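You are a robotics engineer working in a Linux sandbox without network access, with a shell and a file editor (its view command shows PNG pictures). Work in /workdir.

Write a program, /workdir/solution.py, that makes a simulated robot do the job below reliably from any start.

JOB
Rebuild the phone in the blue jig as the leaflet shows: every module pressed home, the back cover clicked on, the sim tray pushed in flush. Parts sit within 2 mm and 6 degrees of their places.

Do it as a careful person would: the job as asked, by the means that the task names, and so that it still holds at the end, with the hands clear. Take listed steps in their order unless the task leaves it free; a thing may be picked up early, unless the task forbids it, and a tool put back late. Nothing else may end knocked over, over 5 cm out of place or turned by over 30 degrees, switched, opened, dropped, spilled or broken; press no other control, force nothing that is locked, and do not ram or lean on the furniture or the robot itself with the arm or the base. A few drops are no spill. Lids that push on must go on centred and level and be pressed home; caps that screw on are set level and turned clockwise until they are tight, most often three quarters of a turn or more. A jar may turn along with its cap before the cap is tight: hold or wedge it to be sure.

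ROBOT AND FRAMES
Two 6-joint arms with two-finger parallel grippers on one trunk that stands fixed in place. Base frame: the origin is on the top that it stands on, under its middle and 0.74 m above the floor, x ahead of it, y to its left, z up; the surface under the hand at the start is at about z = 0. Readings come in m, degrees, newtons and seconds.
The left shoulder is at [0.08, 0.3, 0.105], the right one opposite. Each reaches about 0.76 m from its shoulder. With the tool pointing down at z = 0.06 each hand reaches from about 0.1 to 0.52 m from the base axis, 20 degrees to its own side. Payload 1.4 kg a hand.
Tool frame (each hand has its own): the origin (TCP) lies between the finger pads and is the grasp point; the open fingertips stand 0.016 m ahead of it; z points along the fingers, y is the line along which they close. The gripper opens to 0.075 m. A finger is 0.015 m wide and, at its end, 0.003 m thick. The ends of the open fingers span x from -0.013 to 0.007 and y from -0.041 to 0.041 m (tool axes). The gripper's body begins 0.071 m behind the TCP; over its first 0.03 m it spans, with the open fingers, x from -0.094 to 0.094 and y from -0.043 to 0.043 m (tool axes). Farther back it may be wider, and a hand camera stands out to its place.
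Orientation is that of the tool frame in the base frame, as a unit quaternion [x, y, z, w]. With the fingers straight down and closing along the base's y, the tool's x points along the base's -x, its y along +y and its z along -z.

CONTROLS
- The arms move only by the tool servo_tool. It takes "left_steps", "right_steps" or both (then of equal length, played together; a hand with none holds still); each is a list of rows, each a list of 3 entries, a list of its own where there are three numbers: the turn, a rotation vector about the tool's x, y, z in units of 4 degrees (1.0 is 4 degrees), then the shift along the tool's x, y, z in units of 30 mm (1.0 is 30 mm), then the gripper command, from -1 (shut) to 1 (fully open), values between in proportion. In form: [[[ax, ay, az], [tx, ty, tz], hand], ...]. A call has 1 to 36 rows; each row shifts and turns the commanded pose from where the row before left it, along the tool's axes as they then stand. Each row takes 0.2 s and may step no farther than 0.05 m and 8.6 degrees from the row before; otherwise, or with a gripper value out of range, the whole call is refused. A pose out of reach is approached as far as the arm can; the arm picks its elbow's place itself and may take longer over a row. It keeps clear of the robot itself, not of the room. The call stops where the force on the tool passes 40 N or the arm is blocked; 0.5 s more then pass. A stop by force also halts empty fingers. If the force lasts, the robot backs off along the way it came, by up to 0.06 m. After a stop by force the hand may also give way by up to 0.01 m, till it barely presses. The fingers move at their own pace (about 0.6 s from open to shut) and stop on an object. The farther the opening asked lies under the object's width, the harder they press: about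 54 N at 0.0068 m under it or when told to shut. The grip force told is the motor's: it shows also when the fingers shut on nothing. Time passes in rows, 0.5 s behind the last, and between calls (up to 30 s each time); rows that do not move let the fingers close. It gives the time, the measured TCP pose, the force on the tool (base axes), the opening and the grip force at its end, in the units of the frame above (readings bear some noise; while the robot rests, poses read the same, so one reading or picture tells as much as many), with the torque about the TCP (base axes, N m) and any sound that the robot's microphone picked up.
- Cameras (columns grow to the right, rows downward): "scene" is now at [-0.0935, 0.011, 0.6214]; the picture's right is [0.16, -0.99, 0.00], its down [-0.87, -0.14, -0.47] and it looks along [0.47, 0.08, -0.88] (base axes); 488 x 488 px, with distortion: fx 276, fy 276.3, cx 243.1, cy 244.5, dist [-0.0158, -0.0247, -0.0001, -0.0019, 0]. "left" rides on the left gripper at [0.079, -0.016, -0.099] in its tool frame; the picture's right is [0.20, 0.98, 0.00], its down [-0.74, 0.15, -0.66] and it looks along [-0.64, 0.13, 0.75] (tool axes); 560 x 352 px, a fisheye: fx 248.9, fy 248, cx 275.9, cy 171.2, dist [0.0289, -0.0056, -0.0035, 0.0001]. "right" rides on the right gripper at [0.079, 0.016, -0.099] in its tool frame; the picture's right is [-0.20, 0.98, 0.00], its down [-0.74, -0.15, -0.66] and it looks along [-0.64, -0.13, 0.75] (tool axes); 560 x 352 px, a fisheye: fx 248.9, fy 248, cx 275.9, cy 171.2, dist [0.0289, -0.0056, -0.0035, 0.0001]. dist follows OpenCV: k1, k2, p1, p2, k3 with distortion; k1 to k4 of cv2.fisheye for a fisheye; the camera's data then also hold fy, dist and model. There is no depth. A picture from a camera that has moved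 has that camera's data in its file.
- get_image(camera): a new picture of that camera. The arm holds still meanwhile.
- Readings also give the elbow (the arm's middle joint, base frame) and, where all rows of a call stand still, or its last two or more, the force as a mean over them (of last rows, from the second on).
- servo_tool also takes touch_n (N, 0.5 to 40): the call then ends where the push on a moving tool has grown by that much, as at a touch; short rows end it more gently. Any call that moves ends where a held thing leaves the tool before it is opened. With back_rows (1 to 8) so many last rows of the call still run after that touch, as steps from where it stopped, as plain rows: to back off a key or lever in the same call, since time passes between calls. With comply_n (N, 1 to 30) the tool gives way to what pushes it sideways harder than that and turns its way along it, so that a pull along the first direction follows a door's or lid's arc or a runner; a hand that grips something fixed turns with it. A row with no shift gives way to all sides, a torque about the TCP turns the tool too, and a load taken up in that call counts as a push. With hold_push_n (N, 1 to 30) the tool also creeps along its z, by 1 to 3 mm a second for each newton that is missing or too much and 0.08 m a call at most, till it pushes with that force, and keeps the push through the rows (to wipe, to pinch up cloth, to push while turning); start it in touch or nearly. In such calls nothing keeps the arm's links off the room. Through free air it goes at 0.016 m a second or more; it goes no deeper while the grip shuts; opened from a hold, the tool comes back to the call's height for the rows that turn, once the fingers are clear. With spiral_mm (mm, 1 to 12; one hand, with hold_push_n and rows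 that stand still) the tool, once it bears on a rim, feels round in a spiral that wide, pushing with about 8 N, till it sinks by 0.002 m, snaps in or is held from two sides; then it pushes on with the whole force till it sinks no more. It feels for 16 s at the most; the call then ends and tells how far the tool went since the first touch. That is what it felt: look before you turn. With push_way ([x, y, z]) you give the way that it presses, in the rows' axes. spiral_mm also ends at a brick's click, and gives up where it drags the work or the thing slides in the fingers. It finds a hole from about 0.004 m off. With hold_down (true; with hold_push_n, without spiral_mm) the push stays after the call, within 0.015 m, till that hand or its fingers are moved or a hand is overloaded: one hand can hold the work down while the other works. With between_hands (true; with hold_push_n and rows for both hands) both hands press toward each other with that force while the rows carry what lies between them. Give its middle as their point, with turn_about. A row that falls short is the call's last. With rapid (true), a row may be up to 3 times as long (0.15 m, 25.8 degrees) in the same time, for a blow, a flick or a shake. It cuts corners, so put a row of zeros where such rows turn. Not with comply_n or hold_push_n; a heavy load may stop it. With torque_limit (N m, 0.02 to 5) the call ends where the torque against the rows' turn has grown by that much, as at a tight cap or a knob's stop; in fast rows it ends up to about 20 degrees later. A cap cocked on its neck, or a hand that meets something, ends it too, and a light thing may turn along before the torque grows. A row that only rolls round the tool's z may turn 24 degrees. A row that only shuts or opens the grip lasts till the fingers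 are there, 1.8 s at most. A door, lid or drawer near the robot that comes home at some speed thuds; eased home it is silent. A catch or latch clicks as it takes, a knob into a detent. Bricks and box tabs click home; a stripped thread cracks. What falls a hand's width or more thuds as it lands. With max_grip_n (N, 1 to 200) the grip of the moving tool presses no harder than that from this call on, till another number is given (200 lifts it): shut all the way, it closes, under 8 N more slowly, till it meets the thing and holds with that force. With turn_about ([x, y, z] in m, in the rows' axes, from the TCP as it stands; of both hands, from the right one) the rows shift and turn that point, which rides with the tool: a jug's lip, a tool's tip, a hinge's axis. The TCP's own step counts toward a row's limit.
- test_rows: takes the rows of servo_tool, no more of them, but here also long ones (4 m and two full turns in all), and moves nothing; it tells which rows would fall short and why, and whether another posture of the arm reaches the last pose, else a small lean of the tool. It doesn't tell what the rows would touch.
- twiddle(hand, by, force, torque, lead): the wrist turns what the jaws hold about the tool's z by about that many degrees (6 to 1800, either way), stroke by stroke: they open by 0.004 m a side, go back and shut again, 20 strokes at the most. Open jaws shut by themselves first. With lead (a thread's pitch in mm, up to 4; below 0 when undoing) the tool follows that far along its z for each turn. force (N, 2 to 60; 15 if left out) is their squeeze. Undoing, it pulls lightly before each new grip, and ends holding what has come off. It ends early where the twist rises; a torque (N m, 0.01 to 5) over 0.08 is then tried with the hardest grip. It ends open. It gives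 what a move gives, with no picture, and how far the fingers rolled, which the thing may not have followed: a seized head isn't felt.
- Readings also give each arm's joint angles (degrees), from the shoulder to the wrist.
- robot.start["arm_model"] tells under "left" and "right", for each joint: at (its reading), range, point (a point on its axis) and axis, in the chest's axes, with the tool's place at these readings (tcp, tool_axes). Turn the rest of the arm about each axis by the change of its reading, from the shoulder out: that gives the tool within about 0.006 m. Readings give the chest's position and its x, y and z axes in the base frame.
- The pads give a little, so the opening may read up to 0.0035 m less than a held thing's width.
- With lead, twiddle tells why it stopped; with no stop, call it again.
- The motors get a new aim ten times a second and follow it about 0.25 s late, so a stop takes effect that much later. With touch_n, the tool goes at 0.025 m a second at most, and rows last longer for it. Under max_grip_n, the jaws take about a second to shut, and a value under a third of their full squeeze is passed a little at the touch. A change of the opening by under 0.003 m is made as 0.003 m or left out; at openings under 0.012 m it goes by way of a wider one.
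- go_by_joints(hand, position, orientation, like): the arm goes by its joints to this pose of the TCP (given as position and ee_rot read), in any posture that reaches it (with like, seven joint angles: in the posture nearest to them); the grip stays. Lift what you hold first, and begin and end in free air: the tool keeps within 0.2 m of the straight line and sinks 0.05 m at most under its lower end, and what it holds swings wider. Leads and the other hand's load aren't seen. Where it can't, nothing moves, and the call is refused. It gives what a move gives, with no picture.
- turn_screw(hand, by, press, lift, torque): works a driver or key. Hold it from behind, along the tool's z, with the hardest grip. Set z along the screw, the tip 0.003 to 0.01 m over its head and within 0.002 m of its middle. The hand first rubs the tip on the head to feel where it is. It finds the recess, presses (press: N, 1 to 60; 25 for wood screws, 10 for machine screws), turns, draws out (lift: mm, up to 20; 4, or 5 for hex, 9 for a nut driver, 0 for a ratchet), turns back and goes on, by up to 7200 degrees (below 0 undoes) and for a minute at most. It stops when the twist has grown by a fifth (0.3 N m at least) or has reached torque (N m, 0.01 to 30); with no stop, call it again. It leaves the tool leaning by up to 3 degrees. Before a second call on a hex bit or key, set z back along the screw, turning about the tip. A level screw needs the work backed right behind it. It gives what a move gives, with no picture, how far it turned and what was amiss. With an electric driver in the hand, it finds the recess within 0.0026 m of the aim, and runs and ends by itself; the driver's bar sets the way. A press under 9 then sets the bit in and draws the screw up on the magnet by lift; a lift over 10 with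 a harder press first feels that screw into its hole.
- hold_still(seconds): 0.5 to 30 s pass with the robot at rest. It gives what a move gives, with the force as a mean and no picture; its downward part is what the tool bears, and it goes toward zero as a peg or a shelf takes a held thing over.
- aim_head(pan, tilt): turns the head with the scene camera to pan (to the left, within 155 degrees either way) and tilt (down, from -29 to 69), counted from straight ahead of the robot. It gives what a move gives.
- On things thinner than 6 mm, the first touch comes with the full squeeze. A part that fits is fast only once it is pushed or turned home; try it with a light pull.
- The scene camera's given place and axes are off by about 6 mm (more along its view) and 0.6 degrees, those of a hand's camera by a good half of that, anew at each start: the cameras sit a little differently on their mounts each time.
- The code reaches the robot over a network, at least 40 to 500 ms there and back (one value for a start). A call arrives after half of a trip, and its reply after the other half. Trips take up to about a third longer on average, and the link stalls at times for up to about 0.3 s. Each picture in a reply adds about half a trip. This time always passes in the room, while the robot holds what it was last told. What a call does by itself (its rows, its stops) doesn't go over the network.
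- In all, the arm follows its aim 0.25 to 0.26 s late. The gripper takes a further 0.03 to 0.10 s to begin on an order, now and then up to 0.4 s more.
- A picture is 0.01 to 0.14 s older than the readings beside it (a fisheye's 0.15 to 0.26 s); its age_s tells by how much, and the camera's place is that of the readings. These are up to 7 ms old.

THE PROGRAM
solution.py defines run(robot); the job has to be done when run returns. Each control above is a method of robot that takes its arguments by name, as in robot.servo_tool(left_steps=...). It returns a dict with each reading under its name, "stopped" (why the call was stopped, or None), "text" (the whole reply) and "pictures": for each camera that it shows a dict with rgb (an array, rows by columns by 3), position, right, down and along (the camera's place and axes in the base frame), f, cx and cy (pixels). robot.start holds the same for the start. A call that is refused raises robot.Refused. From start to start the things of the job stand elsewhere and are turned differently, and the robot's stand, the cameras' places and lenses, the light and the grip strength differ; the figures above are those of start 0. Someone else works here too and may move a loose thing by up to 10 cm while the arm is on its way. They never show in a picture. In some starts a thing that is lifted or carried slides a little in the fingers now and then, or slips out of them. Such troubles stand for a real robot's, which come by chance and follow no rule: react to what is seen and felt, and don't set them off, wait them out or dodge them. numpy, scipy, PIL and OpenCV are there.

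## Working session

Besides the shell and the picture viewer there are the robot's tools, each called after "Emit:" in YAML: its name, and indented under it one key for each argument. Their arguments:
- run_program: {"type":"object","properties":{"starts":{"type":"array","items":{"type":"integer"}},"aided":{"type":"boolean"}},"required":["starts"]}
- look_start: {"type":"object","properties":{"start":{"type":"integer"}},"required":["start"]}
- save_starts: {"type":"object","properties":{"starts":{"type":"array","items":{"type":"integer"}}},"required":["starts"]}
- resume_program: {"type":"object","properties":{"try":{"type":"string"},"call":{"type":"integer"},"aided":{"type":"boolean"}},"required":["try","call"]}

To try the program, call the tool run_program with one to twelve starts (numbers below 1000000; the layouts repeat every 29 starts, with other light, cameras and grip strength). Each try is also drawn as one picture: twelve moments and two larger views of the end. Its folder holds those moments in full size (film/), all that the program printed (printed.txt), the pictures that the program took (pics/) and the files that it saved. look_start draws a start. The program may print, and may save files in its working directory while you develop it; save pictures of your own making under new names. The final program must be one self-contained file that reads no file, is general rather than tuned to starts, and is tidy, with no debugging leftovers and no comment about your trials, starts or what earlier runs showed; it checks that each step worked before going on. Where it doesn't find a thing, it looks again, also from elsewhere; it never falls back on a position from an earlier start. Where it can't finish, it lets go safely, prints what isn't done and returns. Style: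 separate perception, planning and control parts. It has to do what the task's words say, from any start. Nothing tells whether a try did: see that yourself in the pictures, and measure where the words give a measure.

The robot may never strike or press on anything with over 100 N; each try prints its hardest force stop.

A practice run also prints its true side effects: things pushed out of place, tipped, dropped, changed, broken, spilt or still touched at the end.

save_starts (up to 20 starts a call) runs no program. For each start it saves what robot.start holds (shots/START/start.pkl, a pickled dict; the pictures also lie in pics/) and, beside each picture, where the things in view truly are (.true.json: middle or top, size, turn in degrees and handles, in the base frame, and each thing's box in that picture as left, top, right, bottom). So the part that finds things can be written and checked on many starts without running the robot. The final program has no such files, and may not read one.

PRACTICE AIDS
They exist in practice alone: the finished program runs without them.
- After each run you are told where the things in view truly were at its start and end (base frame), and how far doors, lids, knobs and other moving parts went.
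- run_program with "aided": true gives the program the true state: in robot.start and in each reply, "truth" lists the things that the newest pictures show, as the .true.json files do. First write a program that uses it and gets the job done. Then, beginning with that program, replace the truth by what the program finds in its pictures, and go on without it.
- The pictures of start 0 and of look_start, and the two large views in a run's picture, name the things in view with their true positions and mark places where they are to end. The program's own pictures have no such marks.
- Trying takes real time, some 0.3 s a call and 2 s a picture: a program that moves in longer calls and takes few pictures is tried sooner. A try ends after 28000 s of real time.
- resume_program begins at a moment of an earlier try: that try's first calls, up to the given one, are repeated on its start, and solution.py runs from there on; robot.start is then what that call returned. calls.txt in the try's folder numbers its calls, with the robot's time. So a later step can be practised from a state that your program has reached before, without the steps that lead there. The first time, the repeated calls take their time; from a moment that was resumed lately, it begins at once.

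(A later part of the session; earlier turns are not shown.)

```bash
cd /workdir && cat src/e_estimate.py src/f_scene.py
```

```text
# ----------------------------------------------------------------------------
# Perception: where the arms and the fixtures truly are.
# ----------------------------------------------------------------------------

class Chain:
    """The joints of one arm, as the robot describes them. Works on stacks of angles."""

    ELBOW_UP = (0, 20, 95, 65, 90, 0)

    def __init__(self, model, chest):
        self.used = np.linalg.norm(model["axis"], axis=1) > 0.5
        self.at, self.limits = (np.array(model[key], float)[self.used] for key in ("at", "range"))
        self.points = (np.array(model["point"])[self.used] + chest) * 1000
        self.axes = np.array(model["axis"])[self.used]
        self.axes /= np.linalg.norm(self.axes, axis=1, keepdims=True)
        self.screws = np.zeros((6, 4, 4))
        self.screws[:, :3, :3] = np.cross(np.eye(3), self.axes[:, None])
        self.screws[:, :3, 3] = np.cross(self.points, self.axes)
        self.tool = np.eye(4)
        self.tool[:3, :3] = Rotation.from_matrix(np.transpose(model["tool_axes"])).as_matrix()
        self.tool[:3, 3] = np.add(model["tcp"], chest) * 1000
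        self.roll_centre = pose(carry(inverse(self.tool), self.points[5]) * (1, 1, 0))

    def links(self, angles):
        frames = [np.broadcast_to(np.eye(4), np.shape(angles)[:-1] + (4, 4))]
        for screw, turn in zip(self.screws, np.moveaxis(np.radians(angles - self.at), -1, 0)[..., None, None]):
            frames.append(frames[-1] @ (np.eye(4) + np.sin(turn) * screw + (1 - np.cos(turn)) * (screw @ screw)))
        return frames

    def forward(self, angles):
        return self.links(angles)[-1] @ self.tool

    def solve(self, goals, seed=None):
        """Angles that put the tool at the goals, limits aside; nan where there are none."""
        shape, goals = np.shape(goals)[:-2], np.reshape(goals, (-1, 4, 4))
        angles = np.zeros((len(goals), 6)) + (self.ELBOW_UP if seed is None else seed)
        if seed is None:
            reach = goals[:, :3, 3] - self.points[0]
            angles[:, 0] = self.axes[0, 2] * np.degrees(np.arctan2(reach[:, 1], reach[:, 0]))
            left = turn_of(np.linalg.inv(self.forward(angles)) @ goals)
            angles[:, 5] = left @ self.tool[:3, :3].T @ self.axes[5]
        for _ in range(20):
            frames = self.links(angles)
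            tool = frames[-1] @ self.tool
            error = np.c_[goals[:, :3, 3] - tool[:, :3, 3], turn_of(goals @ np.linalg.inv(tool))]
            if abs(error).max() < 1e-4:
                break
            columns = []
            for frame, point, axis in zip(frames, self.points, self.axes):
                axis, lever = frame[:, :3, :3] @ axis, tool[:, :3, 3] - (frame @ [*point, 1])[:, :3]
                columns.append(np.c_[np.radians(np.cross(axis, lever)), axis])
            slope = np.stack(columns, 1)
            step = np.linalg.solve(slope @ slope.transpose(0, 2, 1) + 1e-4 * np.eye(6), slope @ error[..., None])[..., 0]
            angles += step / np.maximum(abs(step).max(1, keepdims=True) / 25, 1)
        angles[abs(error).max(1) > 0.05] = np.nan
        return wrap(angles).reshape(shape + (6,))

    def room(self, angles):
        """Degrees to the nearest joint limit."""
        return np.nan_to_num(np.minimum(angles - self.limits[:, 0], self.limits[:, 1] - angles).min(-1), nan=-180)


class Estimate:
    """Kalman filter over the arms' errors and the fixtures' places. An arm has joint
    offsets, a shifted foot, a shifted tip, and play that changes with each move."""

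    ARM_DOUBT = np.r_[[1.5] * 3, [2.5] * 3, 3, 3, 3, 0.8, 0.8, 0.3, 1.5, 1.5, 1.5, 0.4, 0.4, 0.4]
    PLAY = np.array([0.5, 0.5, 0.3, 0.18, 0.18, 0.18])
    MOST_SURPRISE = 8.0

    def __init__(self, chains):
        self.chains = chains
        things = [*FIXTURES, *(part.name for part in LEAFLET_ORDER)]
        sizes = {**dict.fromkeys(chains, 24), **dict.fromkeys(things, 4)}
        ends = np.cumsum(list(sizes.values()))
        self.slots = {name: np.arange(end - size, end) for (name, size), end in zip(sizes.items(), ends)}
        self.state = np.zeros(ends[-1])
        self.covariance = np.diag(np.r_[np.tile(np.r_[self.ARM_DOUBT, self.PLAY], len(chains)), np.ones(4 * len(things))] ** 2)

    def put(self, fixture, place, doubt=10.0):
        """Start anew with a fixture at a place that is known to some mm."""
        slot = self.slots[fixture]
        self.state[slot] = place[0, 3], place[1, 3], 0, yaw_of(place)
        self.covariance[slot] = self.covariance[:, slot] = 0
        self.covariance[slot, slot] = np.square([doubt, doubt, 0.3, 2.5])

    def place(self, fixture, state=None):
        return flat_pose(*(self.state if state is None else state)[self.slots[fixture]])

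    def _errors(self, side, state=None):
        offsets, foot, tip, play = (self.state if state is None else state)[self.slots[side]].reshape(4, 6)
        base = pose(self.chains[side].points[0])
        return offsets, base @ pose(foot[:3], foot[3:]) @ inverse(base), TIP_IN_TOOL @ pose(*(tip + play).reshape(2, 3))

    def tip(self, side, angles, state=None):
        """True pose of the fingertips at these joint readings."""
        offsets, foot, tip = self._errors(side, state)
        return foot @ self.chains[side].forward(angles + offsets) @ tip

    def angles(self, side, tips):
        """Joint readings at which the fingertips truly are at these poses."""
        offsets, foot, tip = self._errors(side)
        return self.chains[side].solve(inverse(foot) @ np.asarray(tips) @ inverse(tip)) - offsets

    def stir(self, side, distance):
        """A move of this length renews the play, the more the longer it is."""
        play, kept = self.slots[side][-6:], np.exp(-(distance / 40) ** 2)
        self.state[play] *= kept
        self.covariance[play] *= kept
        self.covariance[:, play] *= kept
        self.covariance[play, play] += max(1 - kept ** 2, 0.5) * self.PLAY ** 2

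    def _linearise(self, side, angles, fixture, seen):
        def misfit(state):
            return twist_of(inverse(self.tip(side, angles, state)) @ self.place(fixture, state) @ seen)
        error, slope = misfit(self.state), np.zeros((6, len(self.state)))
        for index in np.r_[self.slots[side], self.slots[fixture]]:
            slope[:, index] = (misfit(self.state + 0.01 * (np.arange(len(self.state)) == index)) - error) / 0.01
        return error, slope

    def doubt(self, side, angles, fixture):
        """Standard deviations of the tip's shift and turn relative to a fixture."""
        _, slope = self._linearise(side, angles, fixture, inverse(self.place(fixture)) @ self.tip(side, angles))
        return np.sqrt(np.diag(slope @ self.covariance @ slope.T))

    def observe(self, side, angles, fixture, seen, noise):
        """Take in the tip's pose in a fixture's frame, with its covariance in the tip's axes.
        A pose far from the expected one means that the fixture has moved."""
        error, slope = self._linearise(side, angles, fixture, seen)
        surprise = np.sqrt(error @ np.linalg.solve(slope @ self.covariance @ slope.T + noise, error))
        self.surprise = surprise  # dev
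        if surprise > self.MOST_SURPRISE:
            self.put(fixture, self.place(fixture))
        before = self.state.copy()
        for _ in range(2):
            error, slope = self._linearise(side, angles, fixture, seen)
            error += slope @ (before - self.state)
            gain = self.covariance @ slope.T @ np.linalg.inv(slope @ self.covariance @ slope.T + noise)
            self.state = before - gain @ error
        self.covariance -= gain @ slope @ self.covariance
        self.covariance = (self.covariance + self.covariance.T) / 2


# ----------------------------------------------------------------------------
# Perception: what lies where.
# ----------------------------------------------------------------------------

WORK_AREA = (40, 600, -450, 500)
CELL = 4
SEARCH_RADIUS = 130.0

# How far a part may be off in a look: shift and turn in its own axes.
LYING = (1.5, 1.5, 0.02, 0.05, 0.05, 4)
LANDED = (1.5, 1.5, 0.5, 3, 3, 5)
ASTRAY = (3, 3, 1, 2, 2, 8)
TUMBLED = (3, 3, 1, 10, 10, 10)
SLIDING = (3, 0.3, 0.1, 0.3, 1, 1)
HELD = (2.5, 0.1, 0.5, 0.2, 3, 0.3)  # in the tip's axes


@dataclass
class Whereabouts:
    """A part's pose on its `holder`: a fixture, a hand, or, where it lies loose, itself.
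    It is `astray` where it has come to lie by chance."""
    holder: str
    pose: np.ndarray
    astray: bool = False


@dataclass
class Sighting:
    """What a look showed: whether it found the fixture, and the part's pose on its holder if it found that."""
    fixture: bool
    part: np.ndarray = None


def square(centre, radius):
    return np.repeat(centre[:2], 2) + (-radius, radius, -radius, radius)


def cell_values(chart, places):
    """What a chart of the work area's cells holds at some places."""
    cells = ((places[..., :2] - WORK_AREA[::2]) / CELL).round().astype(int).clip(0, np.subtract(chart.shape[::-1], 1))
    return chart[cells[..., 1], cells[..., 0]]


def least_turned(part, place, like):
    """Of the poses in which a part looks the same, the one most like another."""
    turn = yaw_of(inverse(place) @ like)
    return place @ flat_pose(0, 0, 0, turn - wrap(turn, part.symmetry))


def alike(part, place, other, shift, turn):
    """Whether two poses of a part differ by less than a shift and a turn."""
    apart = twist_of(inverse(other) @ least_turned(part, place, other))
    return np.linalg.norm(apart[:3]) < shift and np.linalg.norm(apart[3:]) < turn


def come_to_rest(part, place, eye, relief):
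    """One camera cannot tell near from far: slide a pose along the line of sight
    until the part bears on what is under it. Where it can lie level there, it does."""
    ray = (place[:3, 3] - eye) / (eye[2] - place[2, 3])
    sinks = np.arange(-20, 20, 0.2)
    for frame in (flat_pose(*place[:3, 3], yaw_of(place)), place):
        points = carry(frame, part.sole) + sinks[:, None, None] * ray
        gaps = points[..., 2] - relief(points.reshape(-1, 3)).reshape(len(sinks), -1)
        free = gaps.min(1) > 0
        touches = np.flatnonzero(free[:-1] & ~free[1:])
        if len(touches) == 0:
            return place
        touch = touches[abs(sinks[touches]).argmin()]
        bearing = part.sole[gaps[touch] < 0.5, :2]
        if frame is place or len(bearing) and (bearing.min(0) < -2).all() and (bearing.max(0) > 2).all():
            return pose(sinks[touch] * ray) @ frame


class Scene:
    GOOD_MATCH = 0.53

    def __init__(self, robot, estimate):
        self.robot, self.estimate = robot, estimate
        self.lens = Lens(robot.start["pictures"]["scene"])
        self.parts = {part: Whereabouts(part.rest, flat_pose(*part.post[:2], POST_TOP)) if part.rest else
                      Whereabouts(part.name, np.eye(4)) for part in LEAFLET_ORDER}
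        self.head_turn = 0
        self.from_afar = {}

    def solids_of(self, fixture, without=None):
        return FIXTURES.get(fixture, []) + [solid for part, where in self.parts.items()
                                            if where.holder == fixture and part is not without
                                            for solid in moved(part.solids, where.pose)]

    def place_of(self, part):
        return self.estimate.place(self.parts[part].holder) @ self.parts[part].pose

    def surroundings(self, part):
        """Solids and place of everything that is known to be on the table, a part aside."""
        names = [*FIXTURES, *(other.name for other, where in self.parts.items()
                              if where.holder == other.name and other is not part)]
        return [(self.solids_of(name, part), self.estimate.place(name)) for name in names]

    def relief(self, part):
        """A function that tells how high a part's surroundings are under some points."""
        groups = self.surroundings(part)
        return lambda points: np.max([surface(solids, carry(inverse(place), points)[:, :2]) for solids, place in groups], 0)

    def note(self, part, place, doubt=3.0):
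        """Record that a part lies astray at a place."""
        for holder, solids in FIXTURES.items():
            if (abs((inverse(self.estimate.place(holder)) @ place)[:2, 3]) < solids[0].cage[-1, :2] + 10).all():
                break
        else:
            holder = part.name
            self.estimate.put(holder, place, doubt)
            self.from_afar.pop(holder, None)
        self.parts[part] = Whereabouts(holder, inverse(self.estimate.place(holder)) @ place, True)

    def follow(self, part, seen, eye):
        """Take in a measured pose of a part on its holder. A part on its post is held to be
        exactly in place unless it is clearly not."""
        where = self.parts[part]
        if where.astray and where.holder in FIXTURES:
            holder = self.estimate.place(where.holder)
            seen = inverse(holder) @ come_to_rest(part, holder @ seen, eye, self.relief(part))
        if where.astray or not alike(part, seen, where.pose, 1.2, 7):
            where.pose = least_turned(part, seen, where.pose)

    def follow_slide(self, part, seen, eye):
        """Take in a held part's measured pose if it has clearly slid. Only the shift across the line of sight shows."""
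        where = self.parts[part]
        ray = (where.pose[:3, 3] - eye) * (1, 0, 1)
        log("drift", (seen - where.pose)[:3, 3], turn_of(seen @ inverse(where.pose)))
        seen = pose(ray * (ray @ (where.pose - seen)[:3, 3]) / (ray @ ray)) @ seen
        if not alike(part, seen, where.pose, 1.6, 8):
            log("ADOPT", (seen - where.pose)[:3, 3])
            where.pose = seen

    def overview(self, turn=0):
        """A picture from the scene camera, with the head turned so far from where it began."""
        if turn != self.head_turn:
            pan, tilt = self.robot.start["head pan, tilt"]
            self.robot.aim_head(pan=pan + turn, tilt=tilt)
            self.head_turn = turn
        return self.robot.get_image(camera="scene")["pictures"]["scene"]

    def bare_table(self, picture):
        """Which cells of the work area show nothing but the table in a picture of the scene camera."""
        seen, inside, _ = top_view(self.lens, picture["rgb"].astype(np.float32), camera_pose(picture), WORK_AREA, 0, CELL)
        hue = np.log(soften(seen, 0.8) + 20)
        hue -= hue.mean(-1, keepdims=True)
        return inside & (np.linalg.norm(hue - np.median(hue[inside], 0), axis=-1) < 0.13)

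    def find_from_afar(self, picture, solids, before=None):
        """Where a large thing stands in a picture of the scene camera, if it shows: near where it
        stood `before`, or anywhere. Unlike its likeness on the leaflet, it has bare table around it."""
        area = WORK_AREA if before is None else square(before[:3, 3], SEARCH_RADIUS)
        image, camera, bare = picture["rgb"].astype(np.float32), camera_pose(picture), self.bare_table(picture)
        height = np.median([solid.points[:, 2].mean() for solid in solids])
        around = np.pad(rounded(*np.ptp(solids[0].points, axis=0)[:2] + 36, 30, 8), ((0, 0), (0, 1)))
        found = []
        for x, y, yaw, score in propose_places(self.lens, image, camera, solids, area, min(height, 16), 3, 3):
            if score > 0.3 and cell_values(bare, carry(flat_pose(x, y, 0, yaw), around)).mean() > 0.25:
                body = Body(solids, inverse(camera) @ flat_pose(x, y, 0, yaw), (8, 8, 0.5, 0.1, 0.1, 5))
                align_body(self.lens, image, [body], body, 5, 1)
                fit_bodies(self.lens, image, [body], 5)
                log("afar", round(score, 2), round(body.match, 2), (camera @ body.pose)[:2, 3].round())
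                if body.match > 0.7:
                    unturned = before is not None and abs(wrap(yaw - yaw_of(before))) < 60
                    found.append((score + body.match + 0.1 * unturned, camera @ body.pose))
        return max(found, key=lambda entry: entry[0])[1] if found else None

    def survey(self, picture, names):
        """Look for large things in a picture of the scene camera, and start anew with those
        that have moved since the last time. Returns the ones that do not show."""
        missing = []
        for name in names:
            before = self.from_afar.pop(name, None)
            place = self.find_from_afar(picture, self.solids_of(name), before)
            if place is None:
                missing.append(name)
                continue
            if before is None or (abs(twist_of(inverse(before) @ place)) > (4, 4, 9, 9, 9, 2)).any():
                self.estimate.put(name, place)
            self.from_afar[name] = place
        return missing

    def clearance(self, picture, part):
        """A function that tells how far table places are from everything but this part."""
        bare = self.bare_table(picture)
        cells = np.stack(np.mgrid[:bare.shape[0], :bare.shape[1]][::-1], -1) * CELL + WORK_AREA[::2]

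        def covered(place, size):
            return (abs((cells - place[:2, 3]) @ place[:2, :2]) < np.divide(size, 2)).all(-1)

        bare |= covered(self.place_of(part), part.size[:2] + 30)
        for name, solids in FIXTURES.items():
            bare &= ~covered(self.estimate.place(name), np.ptp(solids[0].points, axis=0)[:2])
        distance = cv2.distanceTransform(np.pad(bare, 1).astype(np.uint8), cv2.DIST_L2, 5)[1:-1, 1:-1] * CELL
        return lambda places: cell_values(distance, places)

    def calibrate(self, hand, image):
        """Find the open fingers in a picture of their own camera."""
        fingers = Body(finger_solids(hand.opening), hand.mount, (5, 5, 5, 0.3, 0.3, 0.3), (0, 0, -10))
        palm = Body(PALM, hand.mount, mask=True)
        for reach, scale in ((24, 2), (6, 1)):
            align_body(hand.lens, image, [fingers, palm], fingers, reach, scale)
            palm.pose = fingers.pose
        fit_bodies(hand.lens, image, [fingers, palm], 8)
        if fingers.match > 0.75:
            hand.mount = fingers.pose
        return fingers.match > 0.75

    def _orient(self, hand, image, fixture, part, expected=True):
        """Fit a fixture to a hand's picture, and learn from that where the hand is. A part on it
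        or in the hand is drawn where it is `expected`. Returns the fixture, the fingers and that part."""
        place, where = self.estimate.place(fixture), self.parts.get(part)
        apart = part is not None and fixture != part.name
        doubt = self.estimate.doubt(hand.side, hand.angles, fixture)
        shift, turn = max(2.0, 2 * doubt[:3].max()), max(1.0, 2 * doubt[3:].max())
        anchor = Body(self.solids_of(fixture, part if apart else None), inverse(hand.camera) @ place,
                      (shift,) * 3 + (turn,) * 3, (inverse(place) @ hand.tip)[:3, 3])
        bodies = [anchor, Body(finger_solids(hand.opening, 0.3) + PALM, hand.mount, mask=True)]
        if apart and expected and where.holder == hand.side:
            bodies.append(Body(part.solids, hand.mount @ where.pose))
        for reach, scale in ((60, 3), (16, 2), (6, 1))[0 if shift > 9 else 1 if shift > 3 else 2:]:
            align_body(hand.lens, image, bodies, anchor, reach, scale)
        if apart and expected and where.holder == fixture:
            bodies.append(Body(part.solids, anchor.pose @ where.pose))
        fit_bodies(hand.lens, image, bodies, 5)
        if anchor.match > self.GOOD_MATCH:
            seen = inverse(anchor.pose) @ hand.mount
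            axes = np.kron(np.eye(2), seen[:3, :3])
            noise = 9 * axes.T @ anchor.covariance @ axes + 0.04 ** 2 * np.eye(6)
            self.estimate.observe(hand.side, hand.angles, fixture, seen, noise)
        anchor.freedom = None
        self.last = image, bodies  # dev
        return bodies

    def _measure(self, hand, image, bodies, subject):
        """Fit one body among others to a hand's picture. Returns whether it is there."""
        if max(subject.freedom[:2]) > 2:
            align_body(hand.lens, image, bodies, subject, 7, 1)
        fit_bodies(hand.lens, image, bodies, 6)
        subject.evidence = weigh_evidence(hand.lens, image, bodies, subject)
        return subject.match > 0.45 and subject.evidence > 0.1

    def look(self, hand, fixture, part=None, freedom=None):
        """Take a picture with a hand's camera, learn from it where the hand is relative to
        a fixture, and measure a part that is on that fixture or in the hand."""
        image = hand.picture()
        bodies = self._orient(hand, image, fixture, part)
        sighting = Sighting(bodies[0].match > self.GOOD_MATCH)
        if len(bodies) > 2:
            where, subject = self.parts[part], bodies[2]
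            holder = hand.mount if where.holder == hand.side else bodies[0].pose
            subject.pose, subject.freedom = holder @ where.pose, freedom
            if self._measure(hand, image, bodies, subject):
                sighting.part = inverse(holder) @ subject.pose
        elif sighting.fixture and part is not None:
            sighting.part = self.parts[part].pose
        return sighting

    def sticks_out(self, hand, part):
        """Whether a picture from above shows the tray sticking out of its slot, by a millimetre or more."""
        image = hand.picture()
        bodies = self._orient(hand, image, "jig", part, False)
        places = [flat_pose(*part.seat) @ pose((-out, 0, 0)) for out in np.arange(1.5, 24)]
        trays = [Body(part.solids, bodies[0].pose @ place) for place in places]
        evidence = [weigh_evidence(hand.lens, image, bodies + [tray], tray) for tray in trays]
        log("protrusion", np.round(evidence, 2))
        out = max(evidence) > 0.28
        self.parts[part] = Whereabouts("jig", places[np.argmax(evidence)] if out else flat_pose(*part.seat))
        return out

    def search(self, hand, part, centre):
        """Where a part lies face up near a place in a picture of a hand's camera, if it shows."""
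        image = hand.picture()
        nearest = min(FIXTURES, key=lambda name: np.linalg.norm(self.estimate.place(name)[:2, 3] - centre[:2]))
        fingers = self._orient(hand, image, nearest, part, False)[1]
        camera, relief = hand.camera, self.relief(part)
        known = [Body(solids, inverse(camera) @ place) for solids, place in self.surroundings(part)] + [fingers]
        drawn = Drawing(hand.lens, known, (slice(0, hand.lens.height), slice(0, hand.lens.width))).paint()
        strange = (image + 20) * ((np.float32(COLOURS["table"]) + 20) / (soften(drawn, 0.8) + 20)) ** 0.7 - 20
        area = square(centre, SEARCH_RADIUS)
        cell = np.clip(part.size.max() / 30, 0.8, 2.5)
        found = []
        for ground in (3, DECK):
            for x, y, yaw, _ in propose_places(hand.lens, strange, camera, part.solids, area, ground + part.top, cell, 5):
                place = come_to_rest(part, flat_pose(x, y, ground, yaw), camera[:3, 3], relief)
                if abs(place[2, 3] - ground) < 16 and place[2, 3] <= DECK + 8:
                    subject = Body(part.solids, inverse(camera) @ place, TUMBLED)
                    if self._measure(hand, image, known + [subject], subject):
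                        found.append(subject)
        log("search", [(round(body.match, 2), round(body.evidence, 2), (camera @ body.pose)[:3, 3].round(), round(yaw_of(camera @ body.pose)), round(tilt_of(camera @ body.pose))) for body in found])
        found = [body for body in found if body.match > 0.6 and body.evidence > 0.25 and body.match + body.evidence > 1.0]
        if not found:
            return None
        best = max(found, key=lambda body: body.match + body.evidence)
        return come_to_rest(part, camera @ best.pose, camera[:3, 3], relief)
```

```bash
cd /workdir && cat src/g_plan.py src/h_control.py
```

```text
# ----------------------------------------------------------------------------
# Planning: which hand takes a part, and how.
# ----------------------------------------------------------------------------

class Trouble(Exception):
    """A step did not work."""


TRAVEL_HEIGHT = 52.0
SEARCH_HEIGHT = 80.0
LEAST_ROOM = 3.0
LEAST_OVERLAP = 1.4
LETTING_GO = 4.0
PARKING = {"left": hand_pose((245, 330, 145), 0, 15), "right": hand_pose((245, -330, 145), 0, 15)}


@dataclass
class Grasp:
    """A hand, which of a part's grips it uses, its tip's pose in the part's frame, the part's width
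    between the fingers, how much higher they could hold it, and their opening as they come down."""
    side: str
    kind: int
    pose: np.ndarray
    width: float
    spare: float
    cost: float
    opening: float = WIDEST


def leaning_pose(point, yaw, pitch):
    """Tip pose whose lower corner is at the point's height."""
    return raised(hand_pose(point, yaw, pitch), 0.4 * TIP_LENGTH * abs(np.sin(np.radians(pitch))))


def headroom(relief, tip, narrowest, widest):
    """How far a tip pose must be raised for the fingers to clear the relief at these openings."""
    points = []
    for height in (0, 1, 2, 4, 7, 11, 16, 22, 30):
        along = np.arange(TIP_LENGTH / 2, -TIP_LENGTH / 2 - 0.9 * height - 0.1, -0.75)
        across = np.arange(narrowest / 2 + 0.3, widest / 2 + 3.5 + 0.19 * height, 0.5)
        points.append(np.stack(np.meshgrid(along, np.r_[across, -across], -height), -1).reshape(-1, 3))
    points = carry(tip, np.vstack(points))
    return float((relief(points) - points[:, 2]).max())


def strain(estimate, side, tips):
    """Cost of working at each set of tip poses; infinite where one is out of reach,
    at its own height or at that of travel."""
    tips = np.array([[[tip, at_height(tip, max(TRAVEL_HEIGHT, tip[2, 3]))] for tip in row] for row in tips])
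    angles = estimate.angles(side, tips)
    room = estimate.chains[side].room(angles).min((1, 2))
    stretch = np.nan_to_num(np.clip(85 - angles[..., 2], 0, None)).max((1, 2))
    return np.where(room < LEAST_ROOM, np.inf, 0.15 * stretch + np.clip(8 - room, 0, None))


def grasps(estimate, part, places):
    """The ways to hold a part at all of these places, best first."""
    yaws, pitches = {"y": (0, 180), "x": (90, -90)}, (0, 5, -5, 10, -10, 15, -15, 20, -20)
    if part is SIM_TRAY:
        yaws, pitches = {"y": (0,)}, (30, 25, 35, 20, 15)
    ways = []
    for rank, (axis, point, width) in enumerate(part.grips):
        flank = np.add(point, np.multiply((1, 0, 0) if axis == "x" else (0, 1, 0), width / 2 - 0.4))
        spare = part.height(flank) - point[2] - LEAST_OVERLAP
        ways += [(rank, leaning_pose(point, yaw, pitch), width, spare, 10 * rank + 0.8 * abs(pitch - pitches[0]))
                 for yaw in yaws[axis] for pitch in pitches]
    found = []
    for side in estimate.chains:
        costs = strain(estimate, side, [[place @ way[1] for place in places] for way in ways])
        found += [Grasp(side, *way[:4], way[4] + cost) for way, cost in zip(ways, costs) if cost < np.inf]
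    return sorted(found, key=lambda grasp: grasp.cost)


def with_room(grasp, place, relief):
    """A grasp raised and narrowed until the fingers clear what is around the part; None if they cannot."""
    options = []
    for gap, handicap in ((8 + 0.1 * grasp.width, 0), (LETTING_GO, 0.5)):
        opening = min(grasp.width + gap, WIDEST)
        lift = max(headroom(relief, place @ grasp.pose, grasp.width, opening), 0)
        options.append((lift + handicap, lift, opening))
    _, lift, opening = min(options)
    if lift > grasp.spare:
        return None
    return replace(grasp, pose=raised(grasp.pose, lift), spare=grasp.spare - lift, opening=opening)


def viewpoints(estimate, centre):
    """Hands and tip poses from which to search around a place, the easiest and most different first."""
    found = []
    for yaw in range(-180, 180, 45):
        tips = [flat_pose(*centre[:2], 0, yaw) @ hand_pose((-back, 0, SEARCH_HEIGHT), 0, pitch)
                for back, pitch in ((10, -20), (35, -10), (60, 0), (110, 0))]
        options = [(cost + 3 * rank, side, rank) for side in estimate.chains
                   for rank, cost in enumerate(strain(estimate, side, [[tip] for tip in tips]))]
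        cost, side, rank = min(options)
        if cost < np.inf:
            found.append((cost + 10 * (yaw % 90 > 0), side, tips[rank]))
    return [entry[1:] for entry in sorted(found, key=lambda entry: entry[0])]


def stopovers(estimate, part, here, seat, clearance):
    """Free places on the table to set a part down and take it anew, best first."""
    outline = np.array([(x, y, 0) for x in np.linspace(-0.5, 0.5, 5) for y in np.linspace(-0.5, 0.5, 9)]) * part.size
    shifts = sorted(np.mgrid[-300:301:15, -300:301:15].reshape(2, -1).T, key=np.linalg.norm)
    found = []
    for turn in (45, -45, 75, -75, 110, -110, 0):
        places = [flat_pose(*(here[:2, 3] + shift), 0, yaw_of(here) + turn) for shift in shifts]
        room = clearance(np.array([carry(place, outline) for place in places])).min(1)
        for place in [place for place, free in zip(places, room) if free > 20][:60:6]:
            legs = [grasps(estimate, part, ends) for ends in ((here, place), (place, seat))]
            if all(legs):
                found.append((legs[0][0].cost + legs[1][0].cost + 0.05 * np.linalg.norm(place[:2, 3] - here[:2, 3]), place))
    return [place for _, place in sorted(found, key=lambda entry: entry[0])]


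def pressing_pose(tip, point, solids):
    """A tip pose, moved so that the lowest spot of the shut fingers bears on the solids over a point."""
    spot = (*point[:2], surface(solids, np.array([point[:2]], float))[0])
    corner = 0.4 * TIP_LENGTH * np.sign(tip[2, 0].round(1)) * tip[:3, 0]
    return pose(spot + corner - tip[:3, 3]) @ tip


def pushing_poses(seat):
    """Tip poses at which a corner of the shut fingers has pushed the tray home."""
    end = carry(seat, (-SIM_TRAY.size[0] / 2, 0, -0.5))
    return [hand_pose(end, yaw_of(seat) + yaw, pitch) @ pose((TIP_LENGTH / 2, 0, 0))
            for yaw in (0, 15, -15, 30, -30) for pitch in (48, 54)]


def overlooking_poses(seat):
    """Tip poses from which the camera looks down on the tray's outer end."""
    end = carry(seat, (-SIM_TRAY.size[0] / 2, 0, 0))
    return [hand_pose((*end[:2], TRAVEL_HEIGHT), yaw_of(seat) + yaw, pitch)
            for pitch in (0, 15) for yaw in (0, 25, -25, 50, -50)]


# ----------------------------------------------------------------------------
# Control: one hand, moved in true coordinates.
# ----------------------------------------------------------------------------

class Hand:
    """The soft joints trail their command by a `slack`, which is tracked and allowed for.
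    The first joint, which bears no weight, also trails its motor by some backlash."""

    ROWS_PER_CALL = 36
    BACKLASH = 0.13
    USUAL_SLACK = np.array([0.24, 0.3, 0.15, 0.1, 0.07, 0.08])
    STIFFNESS = np.array([24.4, 24.4, 24.4, 12.0, 12.0, 12.0])
    MOST_SLACK = np.array([0.7, 1.0, 1.0, 0.8, 0.5, 0.5])

    def __init__(self, robot, side, estimate):
        self.robot, self.side, self.estimate = robot, side, estimate
        self.chain = estimate.chains[side]
        self.sounds = []
        self._read(robot.start, robot.start[f"{side}_joint angles"][0])
        self.slack = np.zeros(6)
        picture = robot.start["pictures"][side]
        self.lens = Lens(picture)
        self.mount = inverse(camera_pose(picture)) @ self.chain.forward(self.angles) @ TIP_IN_TOOL
        self.asked_opening = self.opening

    def _read(self, reply, swing):
        tool = np.eye(4)
        tool[:3, :3] = Rotation.from_quat(reply[f"{self.side}_ee_rot"]).as_matrix()
        tool[:3, 3] = np.multiply(reply[f"{self.side}_position"], 1000)
        self.angles = self.chain.solve(tool, np.array(reply[f"{self.side}_joint angles"])[self.chain.used])
        self.angles[0] += np.clip(swing - self.angles[0], -self.BACKLASH, self.BACKLASH)
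        self.opening = reply[f"{self.side}_opening"] * 1000
        self.sounds += [sound for sound in ("snap", "pop") if sound in (reply.get("heard") or "")]

    @property
    def tip(self):
        return self.estimate.tip(self.side, self.angles)

    @property
    def camera(self):
        return self.tip @ inverse(self.mount)

    def picture(self):
        return self.robot.get_image(camera=self.side)["pictures"][self.side]["rgb"].astype(np.float32)

    def _rows(self, commands):
        grip = float(np.clip(2 * self.asked_opening / WIDEST - 1, -1, 1))
        tools = self.chain.forward(np.array([self.angles + self.slack, *commands]))
        return {f"{self.side}_steps": [[(turn_of(step) / 4).tolist(), (step[:3, 3] / 30).tolist(), grip]
                                       for step in np.linalg.inv(tools[:-1]) @ tools[1:]]}

    def _play(self, commands, **options):
        """Run through joint commands, one to a row. Returns why it stopped early, if it did."""
        for first in range(0, len(commands), self.ROWS_PER_CALL):
            batch = commands[first:first + self.ROWS_PER_CALL]
            swing = self.angles[0]
            for command in batch:
                swing = np.clip(swing, command[0] - 3 * self.BACKLASH, command[0] + 3 * self.BACKLASH)
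            reply = self.robot.servo_tool(**self._rows(batch), **options)
            self._read(reply, swing)
            if reply["stopped"] or "out of reach" in reply["text"]:
                self.slack = np.zeros(6)
                return reply["stopped"] or "out of reach"
            self.slack = batch[-1] - self.angles
        return None

    def _path(self, tips, pace, turning=7):
        """Joint angles that take the wrist along straight lines, turning the way that the joints allow."""
        ends = self.estimate.angles(self.side, tips)
        if np.isnan(ends).any():
            raise Trouble(f"the {self.side} hand cannot reach so far")
        path = [self.angles]
        for end in ends:
            samples = self.chain.forward(np.linspace(path[-1], end, 9))
            steps = np.linalg.inv(samples[:-1]) @ samples[1:]
            length, turn = (8 * np.linalg.norm(part, axis=1).max() for part in (steps[:, :3, 3], turn_of(steps)))
            seeds = np.linspace(path[-1], end, int(max(length / pace, turn / turning)) + 2)
            line = self.chain.forward(seeds)
            guide = np.c_[(line @ self.chain.roll_centre)[:, :2, 3], line[:, 2, 3]]
            line[:, :3, 3] += np.linspace(guide[0], guide[-1], len(line)) - guide
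            angles = self.chain.solve(line, seeds)
            path += list(np.where(np.isnan(angles), seeds, angles)[1:])

    def _lead(self, path):
        """Commands for a path: each joint is led by the slack that its direction takes."""
        slack, commands = self.slack.clip(-self.MOST_SLACK, self.MOST_SLACK), []
        for before, angles in zip(path, path[1:]):
            change = angles - before
            slack = slack + (np.sign(change) * self.USUAL_SLACK - slack) * np.minimum(abs(change) / 0.08, 1)
            commands.append(angles + slack)
        return commands

    def can_reach(self, *tips):
        """Ask the robot whether the arm gets through these poses without meeting itself."""
        path = self._path(tips, 400, 40)[1:]
        return "fall short" not in self.robot.test_rows(**self._rows(path))["text"]

    def move(self, *tips, opening=None, pace=30.0, free=True):
        """Move through true tip poses. A move through `free` air also corrects the tracked slack."""
        if opening is not None:
            self.asked_opening = opening
        step = twist_of(inverse(self.tip) @ tips[-1])
        self.estimate.stir(self.side, np.linalg.norm(step[:3]) + 2 * np.linalg.norm(step[3:]))
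        path = self._path(tips, pace)
        commands = self._lead(path)
        stopped = self._play(commands + commands[-1:])
        if stopped:
            raise Trouble(f"the {self.side} hand did not get through: {stopped}")
        if free:
            self.slack += 0.3 * (commands[-1] - path[-1] - self.slack)
            self.slack = self.slack.clip(-self.MOST_SLACK, self.MOST_SLACK)

    def miss(self, goal):
        """How far the tip is off a goal: sideways, and in height."""
        offset = self.tip[:3, 3] - goal[:3, 3]
        return np.linalg.norm(offset[:2]), abs(offset[2])

    def settle(self, goal, tolerance, tries=8):
        """Move to a goal and correct by the readings until it is met (sideways, and in height)."""
        for _ in range(tries):
            if np.less(self.miss(goal), tolerance).all():
                break
            self.move(goal, pace=6)

    def grip(self, opening, force=None, ease=0.0):
        """Move the fingers alone. The arm gives up a share `ease` of its slack, so as not to creep or press on."""
        self.asked_opening = opening
        self.estimate.stir(self.side, 5)
        command = self.angles + (1 - ease) * self.slack
        self._play([command] * (4 if force else 1), **({"max_grip_n": force} if force else {}))

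    def close_on(self, width, force):
        """Shut the fingers. Returns whether they hold something of this width, which the pads narrow a little."""
        self.grip(0, force, ease=0.7)
        return abs(self.opening - width + 0.7) < 1.5

    def push(self, forces, until=None):
        """Push on what the tip touches with one force after another, then ease off.
        With `until`, stop as soon as that sound is heard, and return whether it was."""
        base, heard = self.angles + self.slack, len(self.sounds)
        tips = self.chain.forward(self.angles + 0.01 * np.eye(7, 6)) @ TIP_IN_TOOL
        commands = base + forces @ (tips[:6, :3, 3] - tips[6, :3, 3]).T / 0.01 / self.STIFFNESS
        for batch in commands[:, None] if until else [commands]:
            ramps = zip([self.angles + self.slack, *batch], batch)
            stopped = self._play([row for before, after in ramps for row in ((before + after) / 2, after, after)])
            if stopped or until in self.sounds[heard:]:
                break
        if not stopped:
            self._play(list(np.linspace(self.angles + self.slack, base, 5)[1:]) + [base])
        return until in self.sounds[heard:]
```

```bash
cd /workdir && cat src/i_job.py
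```

```text
# ----------------------------------------------------------------------------
# Control: the steps of the job.
# ----------------------------------------------------------------------------

ATTEMPTS = 6
GRIP_FORCE = 15.0
PROUD = 1.2  # how high a part that snaps in rests until it is pressed
RUN_UP = 26.0
SNAPPING = np.outer((9, 15, 21, 27, 33), (0, 0, -1))
SEATING = np.outer((10, 20), (0, 0, -1))
RUBBING = np.array([(0, 0, -6), (0, -6, -6), (6, 0, -6), (-6, 0, -6), (0, 6, -6), (0, 0, -6)])


class Job:
    def __init__(self, robot):
        start = robot.start
        self.robot = robot
        self.estimate = Estimate({side: Chain(start["arm_model"][side], start["chest position"]) for side in ("left", "right")})
        self.scene = Scene(robot, self.estimate)
        self.hands = {side: Hand(robot, side, self.estimate) for side in self.estimate.chains}
        self.busy = None
        self.grasp = self.taken_from = None
        self.misses = Counter()

    # Getting about

    def seat(self, part):
        return self.estimate.place("jig") @ flat_pose(*part.seat)

    def take_turn(self, side=None):
        """Clear the other hand, or both, out of the way."""
        if self.busy not in (side, None):
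            self.travel(self.hands[self.busy], PARKING[self.busy])
        self.busy = side
        return self.hands.get(side)

    def travel(self, hand, goal, opening=None):
        """Up, over and down to a goal."""
        if hand.tip[2, 3] < TRAVEL_HEIGHT - 12:
            hand.move(at_height(hand.tip, TRAVEL_HEIGHT), pace=10)
        route = [at_height(tip, TRAVEL_HEIGHT) for tip in (hand.tip, goal) if tip[2, 3] < TRAVEL_HEIGHT - 3]
        hand.move(*route, goal, opening=opening)

    def align(self, hand, goal, look, tolerance, tries=4):
        """Move and look in turns until the hand is at a goal, which the looks may shift."""
        for _ in range(tries):
            hand.settle(goal(), np.multiply(tolerance, 0.8))
            look()
            if np.less(hand.miss(goal()), tolerance).all():
                return True
        return False

    def reachable(self, side, tips):
        """Whether a hand can come down to all of these poses, with some room to spare."""
        hand, route = self.take_turn(side), []
        for tip in tips:
            inward = hand.chain.points[0] - tip[:3, 3]
            above = at_height(tip, max(TRAVEL_HEIGHT, tip[2, 3]))
            route += [above, pose((*(6 * inward[:2] / np.linalg.norm(inward[:2])), -3)) @ tip, above]
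        return hand.can_reach(*route)

    def first_reachable(self, tips):
        """The first of some poses in the jig's frame that a hand can come up to from the slot's side, and that hand."""
        for tip, side in product(tips, sorted(self.hands, key=lambda side: side != self.busy)):
            route = [self.estimate.place("jig") @ pose((-out, 0, 0)) @ tip for out in (RUN_UP, 0)]
            if strain(self.estimate, side, [route])[0] < np.inf and self.reachable(side, route[:1]):
                return self.hands[side], tip
        raise Trouble("no hand gets at the phone from the slot's side")

    # Looking

    def begin(self):
        """Lift the hands over whatever stands near them, and get to know them and the table."""
        for side, hand in self.hands.items():
            hand.move(pose((*(hand.tip - PARKING[side])[:2, 3], 0)) @ PARKING[side], PARKING[side], opening=WIDEST)
            first = self.robot.start["pictures"][side]["rgb"].astype(np.float32)
            if not (self.scene.calibrate(hand, first) or self.scene.calibrate(hand, hand.picture())):
                raise Trouble(f"the {side} camera does not show its fingers")
        self.survey()

    def survey(self):
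        """With the hands away, find the large things on the table, if need be with the head turned."""
        self.take_turn()
        in_use = {"jig", *(where.holder for where in self.scene.parts.values())}
        missing = [name for name in (*FIXTURES, BACK_COVER.name) if name in in_use]
        for turn in (0, 20, -20):
            missing = self.scene.survey(self.scene.overview(turn), missing)
            if not missing:
                return
        if missing != [BACK_COVER.name]:
            raise Trouble(f"the {missing[0]} is nowhere to be seen")

    def look(self, hand, fixture, part=None, freedom=None):
        """Make sure of a fixture. Returns a part's pose on its holder, or None if it does not show there."""
        for _ in range(2):
            sighting = self.scene.look(hand, fixture, part, freedom)
            if sighting.fixture:
                return sighting.part
        raise Trouble(f"the {fixture} is not where it was")

    def watch_part(self, hand, part):
        """See that a part lies where it is thought to, and follow it if it has shifted."""
        where = self.scene.parts[part]
        seen = self.look(hand, where.holder, part, ASTRAY if where.astray else LYING)
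        if seen is None:
            raise Trouble(f"the {part.name} is not where it was")
        self.scene.follow(part, seen, hand.camera[:3, 3])

    def watch_load(self, hand, part):
        """Look at the jig, and follow the held part if it has slid in the fingers."""
        seen = self.look(hand, "jig", part, abs(np.kron(np.eye(2), self.scene.parts[part].pose[:3, :3].T)) @ HELD)
        if seen is not None:
            self.scene.follow_slide(part, seen, inverse(hand.mount)[:3, 3])

    def find(self, part, centre):
        """Search around a place for a part, from one side after another."""
        for side, tip in viewpoints(self.estimate, centre):
            if self.reachable(side, [tip]):
                self.travel(self.hands[side], tip, WIDEST)
                place = self.scene.search(self.hands[side], part, centre)
                if place is not None:
                    return self.scene.note(part, place)
        raise Trouble(f"the {part.name} is nowhere to be seen")

    # Taking and setting down

    def choose(self, part, places):
        """The best grasp with which a hand can take a part at the first place and bring it to the others."""
        relief = self.scene.relief(part)
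        ways = sorted(grasps(self.estimate, part, places), key=lambda way: way.cost + 7 * self.misses[part, way.kind])
        for grasp in islice(filter(None, (with_room(way, places[0], relief) for way in ways)), 14):
            if self.reachable(grasp.side, [place @ grasp.pose for place in places]):
                return grasp
        return None

    def pick(self, part, grasp):
        hand = self.take_turn(grasp.side)

        def goal():
            return self.scene.place_of(part) @ grasp.pose

        def look():
            self.watch_part(hand, part)

        self.travel(hand, at_height(goal(), TRAVEL_HEIGHT), grasp.opening)
        look()
        hand.move(raised(goal(), part.size[2] - grasp.pose[2, 3] + 6))
        look()
        self.align(hand, goal, look, (0.9, 0.6))
        if grasp.spare < 1:
            hand.move(raised(goal(), -2), pace=2, free=False)
        self.grasp, self.taken_from = grasp, self.scene.place_of(part)
        if not hand.close_on(grasp.width, GRIP_FORCE):
            self.misses[part, grasp.kind] += 1
            hand.grip(grasp.opening)
            raise Trouble(f"the fingers missed the {part.name}")
        off = twist_of(inverse(goal()) @ hand.tip) * (1, 0, grasp.spare >= 1, 0, 1, 0)
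        log("held off", off)
        self.scene.parts[part] = Whereabouts(hand.side, inverse(grasp.pose @ pose(off[:3], off[3:])))
        hand.move(raised(hand.tip, 12), pace=6)

    def set_down(self, part, place):
        """Lay the held part down at a place."""
        hand, held = self.hands[self.grasp.side], self.scene.parts[part].pose
        self.travel(hand, raised(place, 8) @ inverse(held))
        hand.move(raised(place, -2) @ inverse(held), pace=2, free=False)
        self.scene.note(part, at_height(hand.tip @ held, place[2, 3]))
        hand.grip(self.grasp.opening, ease=1)
        hand.move(raised(hand.tip, 20), pace=8)

    def fetch(self, part):
        """Take a part so that it can be put in, by way of a stopover if the wrist cannot turn that far."""
        for _ in range(3):
            here, seat = self.scene.place_of(part), self.seat(part)
            if part is SIM_TRAY:
                seat = seat @ pose((-part.size[0] - 10, 0, 0))
            grasp = self.choose(part, [here, seat])
            if grasp:
                return self.pick(part, grasp)
            self.take_turn()
            clearance = self.scene.clearance(self.scene.overview(), part)
            for place in stopovers(self.estimate, part, here, seat, clearance)[:8]:
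                grasp = self.choose(part, [place, seat]) and self.choose(part, [here, place])
                if grasp:
                    self.pick(part, grasp)
                    self.set_down(part, place)
                    break
            else:
                break
        raise Trouble(f"no hand can take the {part.name} where it lies")

    # Building in

    def lay_in(self, part):
        """Let the held part go just over its seat, as low as the opening fingers have room."""
        hand, where, width = self.take_turn(self.grasp.side), self.scene.parts[part], self.grasp.width

        def goal(height):
            return raised(self.seat(part), height) @ inverse(where.pose)

        def look():
            self.watch_load(hand, part)

        def drop():
            return max(headroom(self.scene.relief(part), goal(0), width, width + LETTING_GO) + 1.5, PROUD * part.snaps) + 0.35

        self.travel(hand, at_height(goal(0), TRAVEL_HEIGHT - 5))
        look()
        hover = max(drop() + 1.5, RIM + 3 - part.seat[2])
        hand.move(goal(hover + 2))
        self.align(hand, lambda: goal(hover), look, (0.9, 1.6), 2)
        height = drop()
        log("drop", height, "hover", hover)
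        if not any(self.align(hand, lambda: goal(height), look, tolerance) for tolerance in ((0.5, 0.85), (0.9, 1.1))):
            raise Trouble(f"the {part.name} does not come to rest over its seat")
        log("release", hand.tip[:3, 3] - goal(height)[:3, 3])
        hand.grip(width + LETTING_GO)
        self.scene.parts[part] = Whereabouts("jig", raised(flat_pose(*part.seat), PROUD * part.snaps))
        hand.move(raised(hand.tip, 12), pace=6)
        seen = self.look(hand, "jig", part, LANDED)
        if seen is not None and not alike(part, seen, self.scene.parts[part].pose, 3, 15):
            raise Trouble(f"the {part.name} has landed beside its seat")

    def press(self, part, grasp):
        """Press a part home with the shut fingers. Rubbing it to and fro takes it off a pocket's edge.
        It is home when it snaps; without a snap, when it is felt and seen to lie in its seat."""
        hand, seated = self.take_turn(grasp.side), flat_pose(*part.seat)
        self.scene.parts[part] = Whereabouts("jig", seated)
        tip = pressing_pose(seated @ grasp.pose, part.seat, self.scene.solids_of("jig"))

        def goal(height):
            return raised(self.estimate.place("jig") @ tip, height)

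        if hand.miss(goal(0))[0] > 15:
            self.travel(hand, goal(15))
        hand.move(goal(8), opening=0)
        if hand.opening > 2:
            hand.grip(0)
        self.align(hand, lambda: goal(4.5), lambda: self.look(hand, "jig"), (0.9, 1.5))
        hand.move(goal(-2), pace=3, free=False)
        log("touch", (hand.tip - goal(0))[:3, 3])
        for attempt in range(3):
            if attempt or not part.snaps:
                hand.push(RUBBING @ self.estimate.place("jig")[:3, :3].T)
            snapped = hand.push(SNAPPING if part.snaps else SEATING, until="snap")
            height = hand.tip[2, 3] - goal(0)[2, 3]
            log("after", (hand.tip - goal(0))[:3, 3], snapped)
            if snapped or height < (-1.5 if part.snaps else 1.1):
                break
        hand.move(raised(hand.tip, 15), pace=8)
        if not snapped:
            hand.grip(grasp.opening)
            seen = self.look(hand, "jig", part, LANDED)
            in_place = not part.snaps if seen is None else alike(part, seen, seated, 2, 8)
            if not (in_place and -1.5 < height < 1.1):
                raise Trouble(f"the {part.name} does not go home")

    def insert(self, part):
        """Put the held tray's inner end into its slot. It is aimed high, since a blocked end slides down."""
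        hand, where = self.take_turn(self.grasp.side), self.scene.parts[part]

        def goal(out, height):
            return self.seat(part) @ pose((-part.size[0] - out, 0, height)) @ inverse(where.pose)

        def look():
            self.watch_load(hand, part)

        def enters(height):
            self.align(hand, lambda: goal(5, height), look, (0.5, 0.6))
            for out in (2, -1, -4, -7, -10, -12):
                hand.move(goal(out, height if out > -5 else 0.4), pace=2, free=False)
                log("insert", out, (hand.tip - goal(out, 0))[:3, 3])
                if hand.miss(goal(out, 0))[0] > 3:
                    return False
            return hand.miss(goal(-12, 0))[1] < 2.2

        self.travel(hand, goal(14, 2))
        look()
        if not any(enters(height) for height in (1, 1.8, 1.4, 2.5, 0.3, 1.8)):
            hand.move(goal(14, 2), pace=6)
            raise Trouble(f"the {part.name} does not go into its slot")
        self.scene.parts[part] = Whereabouts("jig", flat_pose(*part.seat) @ pose((12 - part.size[0], 0, 0)))
        hand.grip(self.grasp.width + LETTING_GO)
        hand.move(pose(-24 * self.seat(part)[:3, 0]) @ hand.tip, pace=6)
        if self.look(hand, "jig", part, SLIDING) is None:
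            raise Trouble(f"the {part.name} has not stayed in its slot")

    def is_flush(self, part):
        """Look from above whether the tray still sticks out."""
        hand, tip = self.first_reachable(overlooking_poses(flat_pose(*part.seat)))
        self.travel(hand, self.estimate.place("jig") @ tip, WIDEST)
        self.look(hand, "jig")
        return not self.scene.sticks_out(hand, part)

    def push_flush(self, part):
        """Push the tray in with a corner of the shut fingers, until it is seen to be flush."""
        for height, force in ((0, 10), (-1, 16), (1, 16), (0, 24)):
            hand, tip = self.first_reachable(pushing_poses(flat_pose(*part.seat)))

            def goal(out):
                return self.estimate.place("jig") @ pose((-out, 0, height)) @ tip

            if np.less(hand.miss(goal(RUN_UP)), (30, 15)).all():
                hand.move(goal(RUN_UP), opening=0)
            else:
                self.travel(hand, goal(RUN_UP), 0)
            self.align(hand, lambda: goal(RUN_UP - 3), lambda: self.look(hand, "jig"), (1, 1))
            for out in (17, 11, 5, -2):
                hand.move(goal(out), pace=2, free=False)
            hand.push(np.outer((force / 2, force), self.seat(part)[:3, 0]))
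            log("pushed", (hand.tip - goal(0))[:3, 3])
            hand.move(goal(15), pace=6)
            if self.is_flush(part):
                return
        raise Trouble(f"the {part.name} does not go in flush")

    def build_in(self, part):
        """Do whatever is left to do for a part, from where it is now."""
        def on_its_seat():
            where, shift = self.scene.parts[part], np.array([20, 2.5]) if part is SIM_TRAY else 2.5
            return where.holder == "jig" and (abs(where.pose[:2, 3] - part.seat[:2]) < shift).all() and \
                abs(wrap(yaw_of(where.pose), part.symmetry)) < 8 and where.pose[2, 3] > part.seat[2] - 3

        if self.scene.parts[part].holder not in self.hands and not on_its_seat():
            self.fetch(part)
        if self.scene.parts[part].holder in self.hands:
            (self.insert if part is SIM_TRAY else self.lay_in)(part)
        if part is SIM_TRAY:
            self.push_flush(part)
        else:
            self.press(part, self.grasp)

    def recover(self, part):
        """After a mishap, find out anew where the part and everything else is."""
        hand = self.hands.get(self.scene.parts[part].holder)
        if hand and not hand.close_on(self.grasp.width, GRIP_FORCE):
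            self.scene.note(part, flat_pose(*hand.tip[:2, 3]))
            hand.grip(self.grasp.width + LETTING_GO)
            hand = None
        self.survey()
        where = self.scene.parts[part]
        if hand is None and (part is not SIM_TRAY or where.holder != "jig" or where.astray):
            self.find(part, self.scene.place_of(part)[:3, 3])

    def fit_in(self, part):
        for attempt in range(ATTEMPTS):
            try:
                if attempt:
                    self.recover(part)
                return self.build_in(part)
            except (Trouble, self.robot.Refused) as trouble:
                print(f"Trouble with the {part.name}: {trouble}")
                log("TROUBLE", part.name, trouble)
        raise Trouble(f"the {part.name} is still not in after {ATTEMPTS} attempts")

    def mend(self, parts):
        """Press the parts that snap in once more, if one has been heard to pop out."""
        if any("pop" in hand.sounds for hand in self.hands.values()):
            for hand in self.hands.values():
                hand.sounds.clear()
            for part in parts:
                if part.snaps:
                    self.press(part, grasps(self.estimate, part, [self.seat(part)])[0])

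    def retire(self):
        """Put back what is still in a hand, and take the hands away."""
        for part, where in list(self.scene.parts.items()):
            if where.holder in self.hands:
                self.set_down(part, self.taken_from)
        self.take_turn()


def run(robot):
    job, done = Job(robot), []
    try:
        job.begin()
        for part in LEAFLET_ORDER:
            job.fit_in(part)
            done.append(part)
            job.mend(done)
    except (Trouble, robot.Refused) as trouble:
        print(f"Stopped, because {trouble}.")
        print("Not built in:", ", ".join(part.name for part in LEAFLET_ORDER[len(done):]))
    finally:
        job.retire()
```

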